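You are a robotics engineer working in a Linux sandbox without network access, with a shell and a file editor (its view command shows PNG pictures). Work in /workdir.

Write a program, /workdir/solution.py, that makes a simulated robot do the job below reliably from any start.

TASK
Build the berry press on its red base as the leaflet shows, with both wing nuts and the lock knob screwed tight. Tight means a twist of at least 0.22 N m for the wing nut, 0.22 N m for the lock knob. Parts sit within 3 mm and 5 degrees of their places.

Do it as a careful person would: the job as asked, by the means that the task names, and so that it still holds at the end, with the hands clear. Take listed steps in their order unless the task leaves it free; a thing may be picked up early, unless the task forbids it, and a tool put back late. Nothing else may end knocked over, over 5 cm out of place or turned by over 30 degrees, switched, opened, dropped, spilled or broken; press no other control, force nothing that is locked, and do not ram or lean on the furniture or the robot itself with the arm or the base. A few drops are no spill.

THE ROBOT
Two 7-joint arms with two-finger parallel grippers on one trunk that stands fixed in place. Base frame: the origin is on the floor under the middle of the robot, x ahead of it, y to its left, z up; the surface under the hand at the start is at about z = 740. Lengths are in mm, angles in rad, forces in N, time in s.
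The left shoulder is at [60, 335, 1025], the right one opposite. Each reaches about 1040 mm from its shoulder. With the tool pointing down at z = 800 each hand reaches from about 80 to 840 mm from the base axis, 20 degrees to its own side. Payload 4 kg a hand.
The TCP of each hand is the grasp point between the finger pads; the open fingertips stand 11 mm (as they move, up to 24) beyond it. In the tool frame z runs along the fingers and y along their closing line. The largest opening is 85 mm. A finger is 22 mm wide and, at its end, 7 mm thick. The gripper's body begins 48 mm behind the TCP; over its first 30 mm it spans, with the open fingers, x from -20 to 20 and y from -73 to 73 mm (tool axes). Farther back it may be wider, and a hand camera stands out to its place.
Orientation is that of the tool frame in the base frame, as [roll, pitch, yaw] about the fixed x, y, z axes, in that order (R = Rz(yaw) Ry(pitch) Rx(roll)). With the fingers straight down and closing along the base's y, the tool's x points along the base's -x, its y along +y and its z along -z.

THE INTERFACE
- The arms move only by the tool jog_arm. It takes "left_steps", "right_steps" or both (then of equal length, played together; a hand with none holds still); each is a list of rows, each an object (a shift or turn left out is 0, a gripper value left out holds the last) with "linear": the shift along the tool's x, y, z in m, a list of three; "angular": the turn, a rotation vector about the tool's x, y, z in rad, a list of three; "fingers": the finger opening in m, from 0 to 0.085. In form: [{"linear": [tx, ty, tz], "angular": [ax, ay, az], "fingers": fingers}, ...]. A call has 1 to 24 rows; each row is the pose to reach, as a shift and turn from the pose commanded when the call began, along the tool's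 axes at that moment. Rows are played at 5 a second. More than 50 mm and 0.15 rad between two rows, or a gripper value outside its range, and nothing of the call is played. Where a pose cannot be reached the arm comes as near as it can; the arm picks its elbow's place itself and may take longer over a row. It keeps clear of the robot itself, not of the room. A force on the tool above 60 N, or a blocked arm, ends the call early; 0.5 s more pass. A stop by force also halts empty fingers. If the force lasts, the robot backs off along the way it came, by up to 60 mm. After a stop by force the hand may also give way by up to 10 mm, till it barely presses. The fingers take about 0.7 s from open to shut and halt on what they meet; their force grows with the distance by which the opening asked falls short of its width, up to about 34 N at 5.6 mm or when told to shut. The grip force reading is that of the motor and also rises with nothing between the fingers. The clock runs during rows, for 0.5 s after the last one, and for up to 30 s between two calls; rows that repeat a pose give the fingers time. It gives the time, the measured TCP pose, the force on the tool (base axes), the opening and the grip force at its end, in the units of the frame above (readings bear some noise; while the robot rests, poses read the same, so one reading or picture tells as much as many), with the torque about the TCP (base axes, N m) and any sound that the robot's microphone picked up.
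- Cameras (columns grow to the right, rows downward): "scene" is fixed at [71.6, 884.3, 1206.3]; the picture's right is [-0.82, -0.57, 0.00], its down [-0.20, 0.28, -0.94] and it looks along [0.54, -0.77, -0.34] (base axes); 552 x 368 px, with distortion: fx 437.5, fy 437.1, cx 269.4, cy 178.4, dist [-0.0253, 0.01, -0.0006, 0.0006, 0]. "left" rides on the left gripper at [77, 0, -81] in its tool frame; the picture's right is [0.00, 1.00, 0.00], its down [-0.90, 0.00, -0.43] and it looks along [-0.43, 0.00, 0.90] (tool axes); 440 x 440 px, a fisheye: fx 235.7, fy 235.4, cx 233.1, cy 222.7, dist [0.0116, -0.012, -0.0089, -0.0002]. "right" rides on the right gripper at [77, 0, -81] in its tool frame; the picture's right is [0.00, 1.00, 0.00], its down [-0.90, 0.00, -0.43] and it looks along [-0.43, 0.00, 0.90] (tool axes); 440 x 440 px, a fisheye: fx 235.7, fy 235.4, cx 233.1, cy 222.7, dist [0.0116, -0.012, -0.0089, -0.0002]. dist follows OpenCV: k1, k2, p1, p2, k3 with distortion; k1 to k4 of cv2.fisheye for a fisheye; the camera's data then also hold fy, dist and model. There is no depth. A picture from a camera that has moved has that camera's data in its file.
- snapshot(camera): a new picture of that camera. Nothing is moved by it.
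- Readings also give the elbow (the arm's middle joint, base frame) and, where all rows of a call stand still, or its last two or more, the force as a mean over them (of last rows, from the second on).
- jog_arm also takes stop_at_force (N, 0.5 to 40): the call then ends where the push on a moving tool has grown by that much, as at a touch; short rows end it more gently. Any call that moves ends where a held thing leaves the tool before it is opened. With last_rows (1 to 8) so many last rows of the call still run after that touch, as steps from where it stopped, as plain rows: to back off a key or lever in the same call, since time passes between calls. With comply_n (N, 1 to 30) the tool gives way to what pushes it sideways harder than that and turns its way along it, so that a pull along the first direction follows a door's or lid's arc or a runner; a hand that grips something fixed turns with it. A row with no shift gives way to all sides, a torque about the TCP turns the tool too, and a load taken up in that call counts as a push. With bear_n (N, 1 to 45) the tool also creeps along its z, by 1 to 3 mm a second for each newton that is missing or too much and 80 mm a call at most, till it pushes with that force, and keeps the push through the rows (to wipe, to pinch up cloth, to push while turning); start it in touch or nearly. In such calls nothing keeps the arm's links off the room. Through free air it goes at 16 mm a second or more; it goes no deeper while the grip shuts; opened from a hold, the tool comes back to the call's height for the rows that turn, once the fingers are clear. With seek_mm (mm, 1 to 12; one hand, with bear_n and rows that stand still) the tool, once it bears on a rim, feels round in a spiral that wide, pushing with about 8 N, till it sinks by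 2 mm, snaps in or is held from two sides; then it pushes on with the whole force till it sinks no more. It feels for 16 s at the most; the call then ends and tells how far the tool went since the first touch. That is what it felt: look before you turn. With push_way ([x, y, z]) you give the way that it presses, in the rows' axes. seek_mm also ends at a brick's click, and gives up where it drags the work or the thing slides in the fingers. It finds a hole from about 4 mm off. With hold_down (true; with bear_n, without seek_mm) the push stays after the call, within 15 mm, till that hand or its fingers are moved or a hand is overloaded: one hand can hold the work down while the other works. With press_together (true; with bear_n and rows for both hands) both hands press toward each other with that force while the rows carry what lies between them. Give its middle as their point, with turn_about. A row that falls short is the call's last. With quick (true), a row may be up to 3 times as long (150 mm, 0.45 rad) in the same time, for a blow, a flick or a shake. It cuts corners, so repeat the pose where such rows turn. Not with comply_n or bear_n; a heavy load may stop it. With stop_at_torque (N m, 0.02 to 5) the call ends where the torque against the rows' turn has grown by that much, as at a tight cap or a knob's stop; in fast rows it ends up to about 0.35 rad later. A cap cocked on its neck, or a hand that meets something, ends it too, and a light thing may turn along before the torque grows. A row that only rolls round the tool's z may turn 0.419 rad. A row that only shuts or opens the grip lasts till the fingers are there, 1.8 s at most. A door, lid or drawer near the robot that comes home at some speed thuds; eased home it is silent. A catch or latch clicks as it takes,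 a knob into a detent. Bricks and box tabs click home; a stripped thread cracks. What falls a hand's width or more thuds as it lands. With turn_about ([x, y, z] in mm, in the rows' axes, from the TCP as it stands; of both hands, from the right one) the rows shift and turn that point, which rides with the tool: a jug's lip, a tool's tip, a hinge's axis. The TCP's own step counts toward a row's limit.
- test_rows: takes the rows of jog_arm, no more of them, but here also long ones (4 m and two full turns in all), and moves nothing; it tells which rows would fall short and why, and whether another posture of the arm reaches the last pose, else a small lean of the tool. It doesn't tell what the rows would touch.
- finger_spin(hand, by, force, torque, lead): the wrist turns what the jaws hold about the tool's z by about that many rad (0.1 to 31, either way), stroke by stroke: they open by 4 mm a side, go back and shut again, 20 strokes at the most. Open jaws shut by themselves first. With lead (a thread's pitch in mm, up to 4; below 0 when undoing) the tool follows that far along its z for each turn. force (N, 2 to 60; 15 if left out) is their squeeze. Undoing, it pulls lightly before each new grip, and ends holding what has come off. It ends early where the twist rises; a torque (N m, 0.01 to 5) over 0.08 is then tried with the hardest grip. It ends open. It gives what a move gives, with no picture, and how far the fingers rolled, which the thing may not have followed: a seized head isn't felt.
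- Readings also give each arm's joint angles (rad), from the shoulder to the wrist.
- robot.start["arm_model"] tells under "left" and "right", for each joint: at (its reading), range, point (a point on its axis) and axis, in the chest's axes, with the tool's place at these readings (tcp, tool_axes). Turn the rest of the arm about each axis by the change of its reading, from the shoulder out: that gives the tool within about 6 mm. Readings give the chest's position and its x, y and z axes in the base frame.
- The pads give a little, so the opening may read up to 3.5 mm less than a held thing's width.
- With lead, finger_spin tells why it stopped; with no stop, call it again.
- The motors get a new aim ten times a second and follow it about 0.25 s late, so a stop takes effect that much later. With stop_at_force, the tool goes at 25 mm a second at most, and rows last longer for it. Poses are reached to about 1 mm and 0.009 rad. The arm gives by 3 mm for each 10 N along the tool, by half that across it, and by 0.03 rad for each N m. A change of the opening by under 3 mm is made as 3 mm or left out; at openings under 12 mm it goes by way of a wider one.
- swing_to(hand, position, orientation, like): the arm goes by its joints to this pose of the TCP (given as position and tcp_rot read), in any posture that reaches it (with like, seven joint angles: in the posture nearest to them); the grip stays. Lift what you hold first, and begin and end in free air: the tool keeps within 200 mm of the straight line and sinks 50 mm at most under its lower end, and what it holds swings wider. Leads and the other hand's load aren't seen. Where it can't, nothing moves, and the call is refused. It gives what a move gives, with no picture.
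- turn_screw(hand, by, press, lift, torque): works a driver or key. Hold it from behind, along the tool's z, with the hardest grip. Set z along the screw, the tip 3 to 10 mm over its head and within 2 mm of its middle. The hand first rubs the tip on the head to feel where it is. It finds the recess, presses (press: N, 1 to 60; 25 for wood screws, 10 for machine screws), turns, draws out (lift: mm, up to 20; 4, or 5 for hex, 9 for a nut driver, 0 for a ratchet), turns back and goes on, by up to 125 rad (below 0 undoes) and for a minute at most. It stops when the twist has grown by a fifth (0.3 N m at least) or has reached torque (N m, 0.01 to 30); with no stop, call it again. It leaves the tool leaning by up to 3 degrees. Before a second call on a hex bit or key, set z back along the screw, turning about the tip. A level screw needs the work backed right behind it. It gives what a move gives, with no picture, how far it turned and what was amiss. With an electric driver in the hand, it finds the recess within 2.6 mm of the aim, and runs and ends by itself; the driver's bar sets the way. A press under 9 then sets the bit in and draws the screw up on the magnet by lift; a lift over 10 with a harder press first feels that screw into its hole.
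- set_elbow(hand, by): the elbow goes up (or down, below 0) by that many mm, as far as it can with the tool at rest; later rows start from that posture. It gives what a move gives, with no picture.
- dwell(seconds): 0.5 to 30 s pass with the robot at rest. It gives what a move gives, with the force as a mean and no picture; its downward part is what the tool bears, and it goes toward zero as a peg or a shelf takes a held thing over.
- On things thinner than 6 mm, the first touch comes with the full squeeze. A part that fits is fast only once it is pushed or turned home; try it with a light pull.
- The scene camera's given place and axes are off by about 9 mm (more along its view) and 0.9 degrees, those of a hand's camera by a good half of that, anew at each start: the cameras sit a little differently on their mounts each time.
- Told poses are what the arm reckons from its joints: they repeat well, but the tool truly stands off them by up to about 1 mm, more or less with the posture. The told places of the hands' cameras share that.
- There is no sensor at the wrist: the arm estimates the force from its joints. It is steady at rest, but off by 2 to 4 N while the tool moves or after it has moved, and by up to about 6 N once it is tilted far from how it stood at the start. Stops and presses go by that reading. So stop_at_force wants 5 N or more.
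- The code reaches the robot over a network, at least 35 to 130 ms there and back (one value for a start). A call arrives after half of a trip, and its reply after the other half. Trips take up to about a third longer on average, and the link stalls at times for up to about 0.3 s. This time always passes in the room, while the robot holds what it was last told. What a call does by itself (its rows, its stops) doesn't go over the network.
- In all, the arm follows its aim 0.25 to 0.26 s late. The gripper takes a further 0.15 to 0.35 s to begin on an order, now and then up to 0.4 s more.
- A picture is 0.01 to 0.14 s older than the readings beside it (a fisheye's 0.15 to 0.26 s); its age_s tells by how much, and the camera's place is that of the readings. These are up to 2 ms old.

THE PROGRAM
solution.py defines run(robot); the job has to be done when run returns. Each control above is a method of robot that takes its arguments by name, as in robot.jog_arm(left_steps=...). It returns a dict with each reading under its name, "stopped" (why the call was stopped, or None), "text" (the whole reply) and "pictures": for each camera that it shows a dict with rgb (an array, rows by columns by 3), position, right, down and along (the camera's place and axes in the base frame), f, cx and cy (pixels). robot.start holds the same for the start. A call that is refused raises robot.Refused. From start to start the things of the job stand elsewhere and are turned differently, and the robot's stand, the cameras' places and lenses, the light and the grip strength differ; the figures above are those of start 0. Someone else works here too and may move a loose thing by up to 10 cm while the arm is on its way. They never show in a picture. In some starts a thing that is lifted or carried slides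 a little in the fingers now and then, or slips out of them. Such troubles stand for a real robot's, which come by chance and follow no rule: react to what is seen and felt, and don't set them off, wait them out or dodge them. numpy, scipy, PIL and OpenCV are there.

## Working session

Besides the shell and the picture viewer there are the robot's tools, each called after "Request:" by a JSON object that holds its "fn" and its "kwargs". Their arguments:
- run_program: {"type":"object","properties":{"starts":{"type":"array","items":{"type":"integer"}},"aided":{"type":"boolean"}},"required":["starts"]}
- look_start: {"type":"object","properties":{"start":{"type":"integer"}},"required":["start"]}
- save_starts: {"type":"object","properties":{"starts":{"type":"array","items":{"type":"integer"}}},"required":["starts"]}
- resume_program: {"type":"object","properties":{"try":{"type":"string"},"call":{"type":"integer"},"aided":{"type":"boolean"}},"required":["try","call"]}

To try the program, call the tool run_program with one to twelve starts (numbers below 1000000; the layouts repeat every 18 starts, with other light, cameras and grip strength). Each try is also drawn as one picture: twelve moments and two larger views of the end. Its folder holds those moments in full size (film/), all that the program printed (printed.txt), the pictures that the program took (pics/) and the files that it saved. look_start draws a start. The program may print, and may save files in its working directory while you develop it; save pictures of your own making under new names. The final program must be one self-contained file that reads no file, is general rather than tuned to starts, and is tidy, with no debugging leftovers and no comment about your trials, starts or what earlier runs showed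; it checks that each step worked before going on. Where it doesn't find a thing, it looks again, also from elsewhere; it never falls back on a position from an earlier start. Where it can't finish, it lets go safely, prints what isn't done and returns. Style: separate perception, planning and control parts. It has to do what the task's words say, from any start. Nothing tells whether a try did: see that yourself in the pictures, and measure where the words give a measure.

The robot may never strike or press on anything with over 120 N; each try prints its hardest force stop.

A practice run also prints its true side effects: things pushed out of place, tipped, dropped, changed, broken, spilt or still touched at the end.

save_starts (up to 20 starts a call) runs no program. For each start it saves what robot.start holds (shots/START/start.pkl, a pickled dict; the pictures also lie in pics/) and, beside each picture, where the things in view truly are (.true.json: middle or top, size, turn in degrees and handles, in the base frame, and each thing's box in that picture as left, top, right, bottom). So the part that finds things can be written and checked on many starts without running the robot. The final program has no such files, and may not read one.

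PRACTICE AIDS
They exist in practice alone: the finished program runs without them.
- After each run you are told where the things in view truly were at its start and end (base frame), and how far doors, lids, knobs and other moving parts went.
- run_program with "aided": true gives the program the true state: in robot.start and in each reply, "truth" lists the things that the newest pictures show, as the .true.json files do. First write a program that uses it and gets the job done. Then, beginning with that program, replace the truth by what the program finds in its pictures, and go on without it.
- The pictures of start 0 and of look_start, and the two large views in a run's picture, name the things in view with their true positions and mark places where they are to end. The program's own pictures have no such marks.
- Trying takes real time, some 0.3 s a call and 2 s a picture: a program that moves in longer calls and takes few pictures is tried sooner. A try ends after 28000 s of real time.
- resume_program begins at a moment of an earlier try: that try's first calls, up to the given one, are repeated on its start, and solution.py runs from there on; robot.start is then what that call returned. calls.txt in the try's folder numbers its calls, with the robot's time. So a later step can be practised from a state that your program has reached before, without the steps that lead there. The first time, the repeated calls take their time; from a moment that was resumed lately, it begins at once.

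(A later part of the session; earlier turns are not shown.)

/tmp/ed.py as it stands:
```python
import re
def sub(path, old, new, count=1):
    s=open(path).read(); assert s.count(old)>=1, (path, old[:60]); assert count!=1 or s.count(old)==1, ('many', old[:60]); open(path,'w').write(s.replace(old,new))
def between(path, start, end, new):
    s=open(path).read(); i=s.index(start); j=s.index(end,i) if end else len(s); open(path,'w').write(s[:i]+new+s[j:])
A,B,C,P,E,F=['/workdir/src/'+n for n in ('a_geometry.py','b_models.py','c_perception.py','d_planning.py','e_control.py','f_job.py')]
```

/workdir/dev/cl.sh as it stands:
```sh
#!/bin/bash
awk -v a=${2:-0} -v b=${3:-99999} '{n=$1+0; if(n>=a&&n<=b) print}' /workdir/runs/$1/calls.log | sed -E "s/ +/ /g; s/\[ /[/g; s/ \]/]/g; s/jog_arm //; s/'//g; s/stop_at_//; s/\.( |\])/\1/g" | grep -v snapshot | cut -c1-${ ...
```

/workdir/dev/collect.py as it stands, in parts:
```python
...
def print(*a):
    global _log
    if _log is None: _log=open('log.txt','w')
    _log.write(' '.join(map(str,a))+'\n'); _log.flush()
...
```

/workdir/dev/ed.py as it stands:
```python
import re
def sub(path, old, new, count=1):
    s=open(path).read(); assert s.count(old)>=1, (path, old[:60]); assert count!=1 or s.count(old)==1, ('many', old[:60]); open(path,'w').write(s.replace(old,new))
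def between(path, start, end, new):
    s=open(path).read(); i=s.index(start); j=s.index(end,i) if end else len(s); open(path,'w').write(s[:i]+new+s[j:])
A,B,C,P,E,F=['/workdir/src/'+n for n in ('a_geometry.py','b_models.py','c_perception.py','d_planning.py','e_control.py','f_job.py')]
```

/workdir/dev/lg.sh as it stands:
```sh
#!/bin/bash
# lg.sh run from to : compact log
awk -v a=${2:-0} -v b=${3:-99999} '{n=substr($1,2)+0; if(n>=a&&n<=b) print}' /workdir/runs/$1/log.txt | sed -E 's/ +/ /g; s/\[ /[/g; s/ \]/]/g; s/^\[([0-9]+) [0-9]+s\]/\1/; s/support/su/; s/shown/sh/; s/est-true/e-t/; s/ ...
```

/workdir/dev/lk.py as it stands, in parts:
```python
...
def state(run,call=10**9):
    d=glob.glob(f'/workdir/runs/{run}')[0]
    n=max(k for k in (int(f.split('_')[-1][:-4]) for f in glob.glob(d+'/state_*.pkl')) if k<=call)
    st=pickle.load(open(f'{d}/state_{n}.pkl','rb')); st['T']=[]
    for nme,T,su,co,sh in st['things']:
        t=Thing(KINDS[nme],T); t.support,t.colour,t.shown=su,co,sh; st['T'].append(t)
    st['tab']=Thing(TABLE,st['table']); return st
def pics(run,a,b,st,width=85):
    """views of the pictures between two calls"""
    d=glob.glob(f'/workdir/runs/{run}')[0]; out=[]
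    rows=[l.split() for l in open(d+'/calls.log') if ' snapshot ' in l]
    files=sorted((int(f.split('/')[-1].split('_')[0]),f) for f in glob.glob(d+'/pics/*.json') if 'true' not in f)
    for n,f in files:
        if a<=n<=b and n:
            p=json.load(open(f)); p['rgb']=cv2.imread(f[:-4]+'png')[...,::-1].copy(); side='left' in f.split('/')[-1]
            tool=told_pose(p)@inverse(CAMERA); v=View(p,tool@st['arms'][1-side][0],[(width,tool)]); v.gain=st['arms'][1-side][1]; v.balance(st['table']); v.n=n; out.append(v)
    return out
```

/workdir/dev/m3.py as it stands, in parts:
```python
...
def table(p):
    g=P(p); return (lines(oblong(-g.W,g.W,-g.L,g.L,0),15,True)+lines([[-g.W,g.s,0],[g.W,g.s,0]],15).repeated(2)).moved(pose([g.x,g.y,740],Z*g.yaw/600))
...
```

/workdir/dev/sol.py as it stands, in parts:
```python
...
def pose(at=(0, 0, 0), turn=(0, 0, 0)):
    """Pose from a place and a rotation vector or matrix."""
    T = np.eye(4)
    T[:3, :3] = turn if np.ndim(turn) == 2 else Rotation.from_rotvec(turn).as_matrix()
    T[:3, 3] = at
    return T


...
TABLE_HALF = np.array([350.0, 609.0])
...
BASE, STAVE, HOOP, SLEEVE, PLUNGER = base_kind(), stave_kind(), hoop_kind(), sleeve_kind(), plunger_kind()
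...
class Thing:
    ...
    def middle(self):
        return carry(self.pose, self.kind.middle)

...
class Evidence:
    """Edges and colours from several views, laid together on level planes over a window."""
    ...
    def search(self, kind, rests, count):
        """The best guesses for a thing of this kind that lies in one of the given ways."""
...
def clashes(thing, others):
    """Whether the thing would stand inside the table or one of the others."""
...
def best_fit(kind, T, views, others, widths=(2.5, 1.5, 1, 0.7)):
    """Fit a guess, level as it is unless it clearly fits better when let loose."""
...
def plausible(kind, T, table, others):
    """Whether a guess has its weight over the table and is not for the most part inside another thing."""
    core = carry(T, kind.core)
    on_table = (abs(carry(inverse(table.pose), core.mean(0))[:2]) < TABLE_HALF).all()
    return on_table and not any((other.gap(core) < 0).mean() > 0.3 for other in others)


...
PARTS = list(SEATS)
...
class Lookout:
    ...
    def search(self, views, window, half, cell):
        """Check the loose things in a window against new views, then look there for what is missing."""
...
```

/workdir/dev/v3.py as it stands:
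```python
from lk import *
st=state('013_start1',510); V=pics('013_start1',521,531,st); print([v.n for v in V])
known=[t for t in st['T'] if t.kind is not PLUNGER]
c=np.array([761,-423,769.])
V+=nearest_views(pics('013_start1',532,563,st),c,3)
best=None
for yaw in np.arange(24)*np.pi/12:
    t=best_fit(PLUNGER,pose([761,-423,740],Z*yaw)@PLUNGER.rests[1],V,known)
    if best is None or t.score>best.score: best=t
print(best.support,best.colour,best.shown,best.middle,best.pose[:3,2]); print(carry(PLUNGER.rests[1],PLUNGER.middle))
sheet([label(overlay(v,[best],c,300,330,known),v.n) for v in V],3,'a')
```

View /workdir/view/a.png

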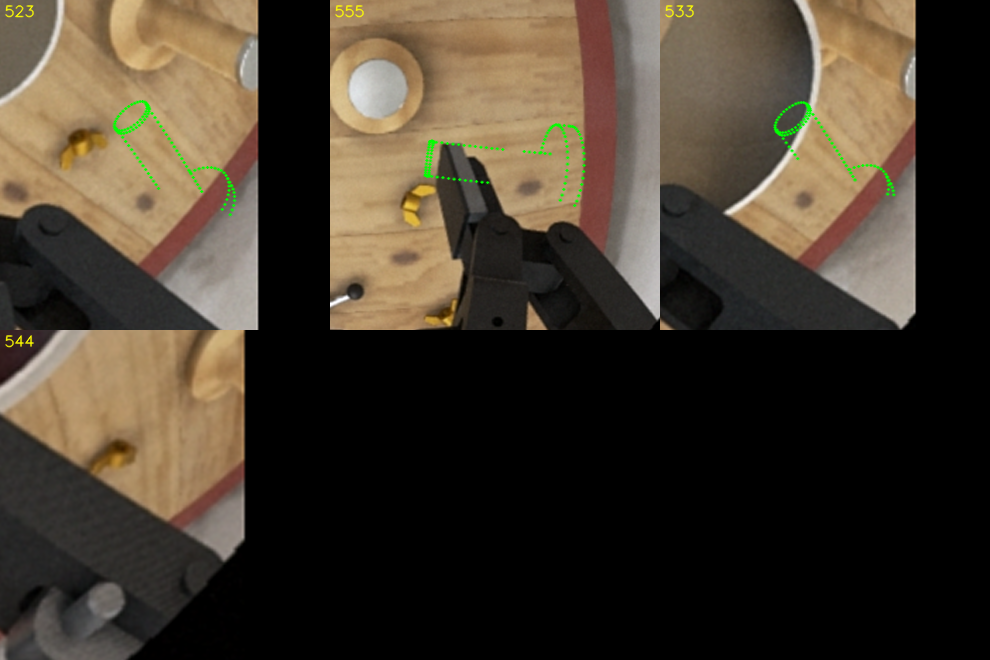

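```bash
cd /workdir; grep -c snapshot runs/013_start1/calls.log; ls runs/013_start1/pics/*.png | wc -l; ls runs/013_start1/pics/*.png | sed 's/.*\///' | sort -n | sed -n '1,12p' | tr '\n' ' '; ls runs/013_start1/pics/*.png | sed 's/.*\///' | sort -n | tail -3; grep snapshot runs/013_start1/calls.log | head -8 | cut -c1-60; sed -n '1,3p;520,524p' runs/013_start1/calls.txt | cut -c1-150; ls runs/013_start1
```

```text
512
515
000_left.png 000_right.png 000_scene.png 008_left.png 011_left.png 015_left.png 018_left.png 022_left.png 027_right.png 030_right.png 034_right.png 037_right.png 1970_left.png
1973_left.png
1977_right.png
6 14.4 snapshot {'camera': 'left'}  
9 17.4 snapshot {'camera': 'left'}  
12 20.4 snapshot {'camera': 'left'}  
15 23.5 snapshot {'camera': 'left'}  
18 26.7 snapshot {'camera': 'left'}  
22 35.5 snapshot {'camera': 'right'}  
25 38.5 snapshot {'camera': 'right'}  
28 42.5 snapshot {'camera': 'right'}  
1 4.0 s jog_arm
2 7.0 s jog_arm
3 10.2 s jog_arm
520 804.9 s jog_arm
521 806.5 s dwell
522 807.9 s jog_arm
523 809.0 s dwell
524 809.1 s snapshot
calls.log
calls.txt
film
film.png
log.txt
looks.pkl
pics
printed.txt
solution.py
state_122.pkl
state_160.pkl
state_194.pkl
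state_229.pkl
state_267.pkl
state_331.pkl
state_441.pkl
state_47.pkl
state_473.pkl
state_505.pkl
state_86.pkl
```

```bash
cd /workdir/dev; python3 - <<'E'
from ed import *
sub('/workdir/dev/lk.py',"""    for n,f in files:
        if a<=n<=b and n:""","""    for r,(n,f) in zip(rows,[x for x in files if x[0]]):
        n=int(r[0])
        if a<=n<=b:""")
E
python3 v3.py
```

```text
[524, 527, 531]
0.494113017049408 0.5738826 0.9416149068322981 [ 760.24 -424.26  768.61] [-0.59 -0.78 -0.22]
[ 0.    0.   30.12]
```

View /workdir/view/a.png

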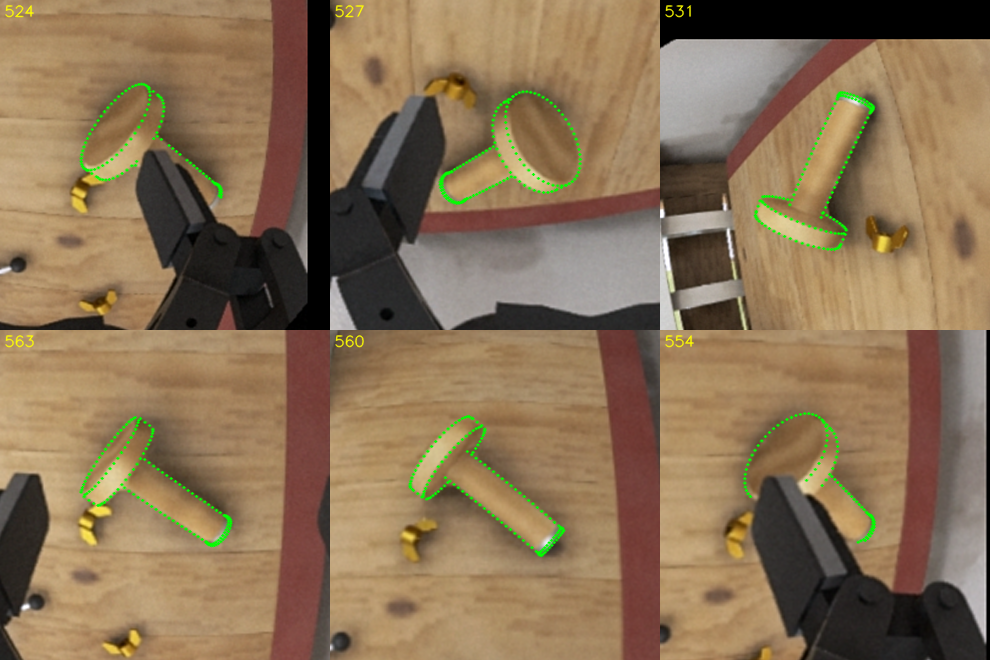

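```bash
cd /workdir; dev/cl.sh 013_start5 590 716 125 | sed -E 's/stopped in row ([0-9]+) \([a-z]+ hand\): the/STOP\1/; s/M\[[^,]*, [^,]*, /Mz[/; s/^([0-9]+) [0-9.]+ /\1 /' | awk 'NR<=16 || (NR>=60 && NR<=80) || NR>=108'
```

```text
590 dwell {seconds: 0.5} 
591 r 3 p[666.9 -37.9 1020.9] F[-0.1 -0.3 0.2] Mz[-0.09] w25.2/0.1 q7 -0.88 
592 r 1 p[670.2 -37 1011.9] F[-1.2 -0.4 0.3] Mz[-0.03] w25.2/0.1 q7 -0.873 
593 {force: 12} r 4 p[676.2 -34.2 976] F[-0.6 -0.9 1.1] Mz[0.15] w25.2/0.1 q7 -0.873 
594 {torque: 0.36} r 7 p[677.2 -33.5 976.9] F[-0.3 1.3 1.4] Mz[-0.1] w25.2/0.2 q7 -1.911 
595 r 1 p[676.8 -34.9 976.2] F[-0.4 0 -0.5] Mz[-0.05] w25.2/0.0 q7 -1.693 
596 r 1 p[669.5 -37.2 1012.7] F[-1.2 0.2 0] Mz[0.06] w25.2/0.0 q7 -1.695 
597 r 10 p[669.9 -37.2 1011.9] F[-1.1 -0.7 0.3] Mz[-0.08] w25.2/0.1 q7 1.478 
598 r 1 p[669.6 -36.8 1012.2] F[-0.5 0 0] Mz[-0.11] w25.2/0.0 q7 1.48 
599 {force: 12} r 4 p[677 -33.5 976.9] F[-1 -0.9 -0.2] Mz[-0.03] w25.2/0.0 q7 1.47 
600 {torque: 0.36} r 23 p[677 -33.5 977.4] F[-0.6 1.9 1.5] Mz[0.02] w25.2/1.0 q7 -2.185 
601 r 1 p[677 -34.5 976.5] F[-1.7 -1.5 0.2] Mz[-0.01] w25.2/0.0 q7 -1.972 
602 r 1 p[669.2 -36.7 1012.4] F[0 0.1 0.3] Mz[-0.04] w25.2/0.2 q7 -1.955 
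603 r 10 p[669.5 -37 1011.8] F[-1.6 -0.4 1] Mz[-0.09] w25.2/0.1 q7 1.457 
604 r 1 p[669.6 -37 1011.8] F[-1.6 -0.4 1] Mz[-0.09] w25.2/0.1 q7 1.456 
605 {force: 12} r 4 p[676.5 -34.6 977.2] F[-1.5 -0.6 1.2] Mz[-0.11] w25.2/0.1 q7 1.426 
649 r 1 p[676.5 -34.1 976.9] F[0.2 0 -0.3] Mz[0.0] w25.2/0.1 q7 -2.185 
650 r 1 p[669.6 -35.9 1012.2] F[0 -0.5 1.3] Mz[0.02] w25.2/0.1 q7 -2.157 
651 r 10 p[669.8 -37 1011.8] F[-1.7 -0.5 -0.1] Mz[0.07] w25.2/0.0 q7 1.382 
652 r 1 p[669.5 -36.3 1012.8] F[-0.8 0.5 0.2] Mz[0.01] w25.2/0.1 q7 1.381 
653 {force: 12} r 4 p[676.8 -34.6 976.3] F[-1.1 -1.2 0.6] Mz[0.05] w25.2/0.1 q7 1.353 
654 {torque: 0.36} r 23 p[677.2 -34.9 976.2] F[-1.2 -1.8 1] Mz[-0.07] w25.2/0.5 q7 -2.499 
655 r 1 p[677 -34.6 976.3] F[-0.4 0 -0.2] Mz[-0.01] w25.2/0.1 q7 -2.203 
656 r 1 p[669.9 -37.5 1012.2] F[-0.5 -0.9 -0.3] Mz[-0.17] w25.2/0.1 q7 -2.18 
657 r 10 p[669.9 -36.6 1011.8] F[-0.5 -1.4 -1.1] Mz[-0.11] w25.2/0.0 q7 1.382 
658 r 1 p[670.2 -37.1 1011.9] F[-0.2 -1.7 -0.6] Mz[-0.12] w25.2/0.0 q7 1.382 
659 {force: 12} r 4 p[676 -34 976.8] F[-1.8 0.6 -0.4] Mz[-0.07] w25.2/0.1 q7 1.353 
660 {torque: 0.36} r 23 p[676.7 -34.3 977.3] F[-1.7 0.6 0.2] Mz[-0.1] w25.2/0.5 q7 -2.506 
661 r 1 p[676.6 -34.8 976.5] F[-0.2 -0.5 0.9] Mz[-0.12] w25.2/0.1 q7 -2.211 
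662 r 1 p[668.6 -37.3 1012.2] F[0.2 0.1 0.7] Mz[-0.01] w25.2/0.0 q7 -2.189 
663 r 10 p[669.5 -37.3 1012.3] F[-1.2 -1.9 -0.1] Mz[-0.03] w25.2/0.1 q7 1.372 
664 r 1 p[669 -36.8 1011.9] F[-1.1 0.8 0.4] Mz[-0.12] w25.2/0.1 q7 1.37 
665 {force: 12} r 4 p[676.7 -34.2 977] F[-1.6 0 0.9] Mz[0.01] w25.2/0.0 q7 1.346 
666 {torque: 0.36} r 23 p[676.9 -34.6 977.6] F[0.4 -0.8 0.7] Mz[0.5] w24.1/13.8 q7 -2.258 stopped in row 
667 {torque: 0.5} r 3 p[677.4 -35.3 977.4] F[-0.7 -0.7 0] Mz[0.14] w28.0/1.6 q7 -2.342 stopped in row 2 (
668 r 1 p[677.1 -34.9 977.1] F[-1.6 0 0] Mz[-0.23] w24.8/0.1 q7 -2.142 
669 {torque: 0.36} r 3 p[677.9 -36.3 977.9] F[1.8 -0.7 1.9] Mz[-0.02] w25.2/7.3 q7 -2.416 stopped in row 
697 {torque: 0.36} r 17 p[674.3 -25.5 978.4] F[-0.7 0.4 0.8] Mz[-0.05] w27.6/19.7 q7 0.216 stopped in row
698 {torque: 0.5} r 3 p[675.4 -24 978.9] F[0 0.9 0.8] Mz[0.17] w28.3/21.2 q7 0.086 
699 r 1 p[674.3 -25.6 978.5] F[-1.5 0.5 0.5] Mz[-0.01] w26.9/19.3 q7 0.283 
700 {torque: 0.36} r 17 p[674.5 -24.6 978.4] F[-0.5 1.1 -0.5] Mz[-0.02] w27.6/19.3 q7 0.185 stopped in ro
701 {torque: 0.5} r 3 p[675 -24.1 978.4] F[-0.1 1 0.8] Mz[0.08] w28.0/21.9 q7 0.087 stopped in row 3 (rig
702 r 1 p[674.9 -23.3 978.3] F[0 1.6 1.2] Mz[0.04] w26.2/15.9 q7 0.297 
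703 {torque: 0.36} r 17 p[674.5 -23.8 978.1] F[-1.3 -0.2 0.3] Mz[0.04] w26.2/22.1 q7 0.29 stopped in row 
704 {torque: 0.5} r 3 p[674.7 -24 978.6] F[-1.5 -0.1 0] Mz[-0.22] w27.3/20.6 q7 0.211 stopped in row 2 (r
705 r 1 p[675.1 -24.3 978.5] F[-1.4 0 0.1] Mz[-0.16] w28.7/0.1 q7 0.41 STOP1 
706 r 1 p[674.3 -23.6 978.5] F[-2.3 0.9 0.7] Mz[-0.01] w25.2/1.1 q7 0.565 
707 {torque: 0.36} r 19 p[678.9 -21.2 979.3] F[1.3 3.9 0.5] Mz[-0.02] w29.0/20.8 q7 -0.15 stopped in row 6
708 {torque: 0.5} r 3 p[680.9 -21.6 980] F[4.6 4.1 0.8] Mz[0.18] w29.7/21.8 q7 -0.278 
709 r 1 p[679 -20.3 979.5] F[2 4.7 0.2] Mz[0.08] w28.7/20.0 q7 -0.089 
710 r 1 p[675.8 -18.9 979.1] F[-4.2 3.5 1.2] Mz[0.22] w25.2/35.1 q7 0.213 
711 r 1 p[670.1 -26.4 1013.9] F[-0.5 0 0.7] Mz[0.06] w25.2/0.0 q7 0.239 stopped in row 1 (right hand): th
712 r 1 p[670.2 -26.8 1014] F[-1.2 -1.1 -0.1] Mz[-0.08] w25.2/0.0 q7 0.463 
713 r 1 p[669.3 -36.7 1012.6] F[-0.2 1 0.5] Mz[0.04] w25.2/0.0 q7 0.497 
714 {force: 12} r 4 p[674 -34.7 992.6] F[-1 0.1 2.3] Mz[-0.16] w25.2/0.5 q7 0.475 stopped in row 4 (right
715 r 2 p[667.9 -37.1 1020.3] F[-0.3 -1 -0.9] Mz[-0.19] w25.2/0.0 q7 0.497 
716 dwell {seconds: 0.5} 
```

```bash
cd /workdir/dev; cat > v4.py <<'E'
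from lk import *
import sys
for run,call,a,b in (('013_start1',510,532,563),('013_start5',527,804,834),('013_start4',480,497,527),('013_start6',394,432,462)):
    st=state(run,call); V=pics(run,a,b,st); table=st['tab']
    known=[t for t in st['T'] if not (run=='013_start1' and t.kind is PLUNGER)]
    ev=Evidence(V,table.pose@pose([-70,0,0]),TABLE_HALF+[-45,25],3.0,table,known)
    print(run,len(V))
    for kind in PARTS:
        g=[T for T in ev.search(kind,kind.rests+kind.leans,4) if plausible(kind,T,table,known)][:8]
        f=sorted((best_fit(kind,T,V,known) for T in g),key=lambda t:-t.score)
        f=[t for t in f if t.shown>0.1 and plausible(kind,t.pose,table,known) and not clashes(t,known)][:2]
        print('  ',kind.name,' | '.join(f'{t.score:.2f} (su {t.support:.2f} co {t.colour:.2f} sh {t.shown:.2f}) {t.middle.round(0)}' for t in f))
E
time python3 v4.py
```

```text
013_start1 10
   stave 0.45 (su 0.45 co 0.98 sh 0.73) [ 589. -132.  756.] | 0.43 (su 0.44 co 0.96 sh 0.59) [ 588. -163.  793.]
   hoop 
   sleeve 0.13 (su 0.13 co 1.00 sh 0.89) [792. -63. 787.]
   plunger 0.33 (su 0.52 co 0.49 sh 0.73) [ 760. -424.  769.] | 0.18 (su 0.18 co 1.00 sh 0.62) [ 447. -489.  804.]
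   crossbar 0.22 (su 0.22 co 1.00 sh 0.52) [ 538. -540.  796.] | 0.19 (su 0.19 co 1.00 sh 0.48) [ 532. -545.  789.]
   wing nut 
   handle 
   lock knob 
013_start5 10
   stave 0.19 (su 0.20 co 0.90 sh 0.99) [822. 123. 758.] | 0.16 (su 0.18 co 1.00 sh 0.29) [ 596. -141.  797.]
   hoop 
   sleeve 0.11 (su 0.11 co 1.00 sh 0.44) [580. 102. 786.] | 0.11 (su 0.11 co 1.00 sh 0.46) [580. 106. 786.]
   plunger 0.12 (su 0.12 co 1.00 sh 0.41) [ 442. -497.  804.] | 0.08 (su 0.08 co 1.00 sh 0.33) [ 424. -496.  804.]
   crossbar 0.26 (su 0.26 co 0.98 sh 0.39) [541. 594. 796.] | 0.17 (su 0.17 co 1.00 sh 0.82) [ 722. -565.  786.]
   wing nut 
   handle 
   lock knob 
013_start4 10
   stave 0.24 (su 0.27 co 0.81 sh 0.98) [834.  -8. 758.] | 0.23 (su 0.23 co 1.00 sh 0.99) [820.  31. 745.]
   hoop 0.13 (su 0.33 co 0.15 sh 0.37) [511. 164. 750.]
   sleeve 0.17 (su 0.17 co 1.00 sh 0.53) [536. 157. 803.] | 0.15 (su 0.15 co 1.00 sh 0.72) [ 730. -530.  786.]
   plunger 0.16 (su 0.16 co 1.00 sh 0.41) [ 448. -598.  804.] | 0.15 (su 0.15 co 1.00 sh 0.41) [ 447. -598.  804.]
   crossbar 0.19 (su 0.20 co 0.97 sh 0.81) [ 694. -642.  754.] | 0.18 (su 0.19 co 0.99 sh 0.75) [ 658. -642.  754.]
   wing nut 0.12 (su 0.52 co 0.00 sh 0.16) [678.  -7. 752.] | 0.10 (su 0.43 co 0.00 sh 0.14) [ 657. -203.  752.]
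   handle 
   lock knob 0.14 (su 0.51 co 0.00 sh 0.33) [679.  -1. 754.]
013_start6 10
   stave 0.33 (su 0.33 co 1.00 sh 0.60) [ 589. -195.  758.] | 0.27 (su 0.31 co 1.00 sh 0.25) [ 495. -343.  803.]
   hoop 0.15 (su 0.33 co 0.22 sh 0.48) [525. 138. 751.] | 0.11 (su 0.26 co 0.14 sh 0.52) [538. 147. 751.]
   sleeve 0.20 (su 0.20 co 1.00 sh 0.57) [543. 124. 803.] | 0.19 (su 0.19 co 1.00 sh 0.50) [539.  50. 803.]
   plunger 0.15 (su 0.17 co 1.00 sh 0.26) [ 482. -680.  770.] | 0.14 (su 0.18 co 0.67 sh 0.49) [509. 170. 804.]
   crossbar 0.19 (su 0.19 co 1.00 sh 0.46) [ 601. -622.  756.] | 0.18 (su 0.18 co 1.00 sh 0.62) [ 699. -622.  756.]
   wing nut 
   handle 
   lock knob 0.08 (su 0.34 co 0.00 sh 0.22) [763. -24. 754.]
real	0m34.765s
user	0m39.494s
sys	0m1.149s
```

```bash
cd /workdir; dev/lg.sh 013_start6 | grep -n "no free route" | head -2; dev/lg.sh 013_start6 | tail -30 | cut -c1-120 | uniq -f1 | tail -14; tail -4 runs/013_start6/calls.log | cut -c1-200; dev/lg.sh 013_start13 436 443; dev/cl.sh 013_start13 437 440 200;  dev/lg.sh 013_start1 331 400 | grep -v "press su"; dev/cl.sh 013_start1 364 369 200
```

```text
143:679 MISHAP no free route
145:679 MISHAP no free route
2351 SEARCH NEAR [664.2 -62.7 849]
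2361 missing {'stave': 1}
2361 SEARCH NEAR [705.2 189.9 755.8]
2372 missing {'stave': 1}
2372 SEARCH NEAR [521.9 159.4 751.5]
2381 missing {'stave': 1}
2381 SEARCH NEAR [459.6 -246.4 793]
2396 missing {'stave': 1}
2396 SEARCH NEAR [721.1 -288.1 802.5]
2406 missing {'stave': 1}
2406 SEARCH NEAR [777.9 -413 804]
2415 missing {'stave': 1}
2415 STUCK a stave could not be fitted
2416 END cpu 949
2413 4806.8 jog_arm  r 11 p[ 765.7 -294.7  921.5] F[ 0.4  2.5 -0.9] M[-0.45, -0.07, 0.22] w84.8/0.1 q7 -0.403 
2414 4807.9 dwell {'seconds': 0.5}  
2415 4807.9 snapshot {'camera': 'right'}  
2416 4816.5 jog_arm  r 16 p[ 190.  -547.4 1093.4] F[-1.7  1.6 -2.4] M[-0.25, -0.35, 0.14] w84.8/0.0 q7 0.946 
436 on seat su 0.61 sh 0.64 views 1 misfit 0.26 moved [0.6 -0.3 0.3] e-t [1.7 -0.2 0.8] tilt 0/0 yaw -135/-135
436 STATE stave cpu 52
436 FETCH stave at [806.2 123.9 746] right tilt 45 w 36 cost 5.4 direct True slide [0 0 0]
438 MISHAP halted on the way (None)
438 FETCH stave at [806.2 123.9 746] right tilt 45 w 36 cost 6.8 direct True slide [0 0 0]
443 confirm moved 1.7 turn 0.4 e-t [1.4 1.1 0] tilt 90/90 yaw 74/-58
437 662.3 l 22 p[189 544.3 1095.6] F[-0.5 0.7 -0.1] M[-0.17, -0.08, 0.1] w22.0/0.1 q7 0.752 
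438 667.4 r 22 p[782.5 13.7 825.1] F[-0.3 -0.3 1.2] M[-0.07, -0.17, -0.1] w50.1/0.0 q7 1.534 
439 672.1 r 16 p[780.1 13.6 969.8] F[-0.2 -1.9 1.4] M[-0.06, -0.15, -0.08] w50.1/0.0 q7 -0.291 
440 676.4 r 15 p[781.5 12.4 819] F[-1.3 -1.9 -0.3] M[0.18, -0.3, -0.13] w50.1/0.0 q7 -1.497 
331 on seat su 0.62 sh 0.63 views 1 misfit 0.14 moved [0.1 0.1 -0.2] e-t [0 0.5 0.3] tilt 0/180 yaw -44/-45
331 STATE stave cpu 45
331 FETCH stave at [592.6 417.5 746] left tilt 20 w 36 cost 4.0 direct False slide [0 0 0]
337 confirm moved 1.1 turn 0.1 e-t [0.5 0.1 0] tilt 90/90 yaw -11/85
342 MISHAP the grasp of the stave failed
344 SEARCH NEAR [593.5 418.1 746]
353 missing {}
353 FETCH stave at [672.7 474.1 746] left tilt 38 w 36 cost 3.5 direct False slide [0 0 0]
357 confirm moved 0.6 turn 0.1 e-t [-0.9 -1 0] tilt 90/90 yaw -10/80
367 in hand su 0.69 sh 0.82 moved [-0.5 0.7 0.1] turn [-0.1 -0.1 0.1] e-t [-0.4 -0.6 -0.6] tilt 90/90 yaw 138/-142
367 SET DOWN
368 MISHAP halted on the way (stopped in row 9 (left hand): the held thing left the tool; the commanded pose is now the measured one)
369 SEARCH NEAR [629.8 497.6 922.8]
378 missing {}
378 FETCH stave at [643.5 537.5 746] left tilt 20 w 36 cost 3.4 direct False slide [0 0 0]
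382 confirm moved 0.5 turn 0.0 e-t [-0.1 -0.4 0] tilt 90/90 yaw 5/90
392 in hand su 0.76 sh 0.84 moved [-0.5 0.6 0] turn [-0 -0.1 -0] e-t [0.4 -0.4 -0.4] tilt 90/90 yaw 160/133
392 SET DOWN
398 in hand su 0.73 sh 0.84 moved [-4.1 0.1 -0.3] turn [0.8 -2 -0.2] e-t [-0 -0.9 -1.2] tilt 2/2 yaw 151/-30
400 release at [569.2 494.4 797.1] tool tilt 72 F [0.2 -2.1 1]
364 574.4 l 2 p[640 474.8 829.8] F[-0.8 -0.7 0.7] M[0.06, -0.05, 0.2] w36.0/35.7 q7 -0.808 
365 575.5 dwell {seconds: 0.5} 
367 576.7 dwell {seconds: 0.5} 
368 579.5 l 20 p[602.8 492.5 950.3] F[-0.1 -2.6 0.5] M[0.11, 0.11, 0.22] w2.4/1.5 q7 -0.22 stopped in row 9 (left hand): the held thing left the tool; the commanded pose is now the measured one
369 581.1 dwell {seconds: 1} 
```

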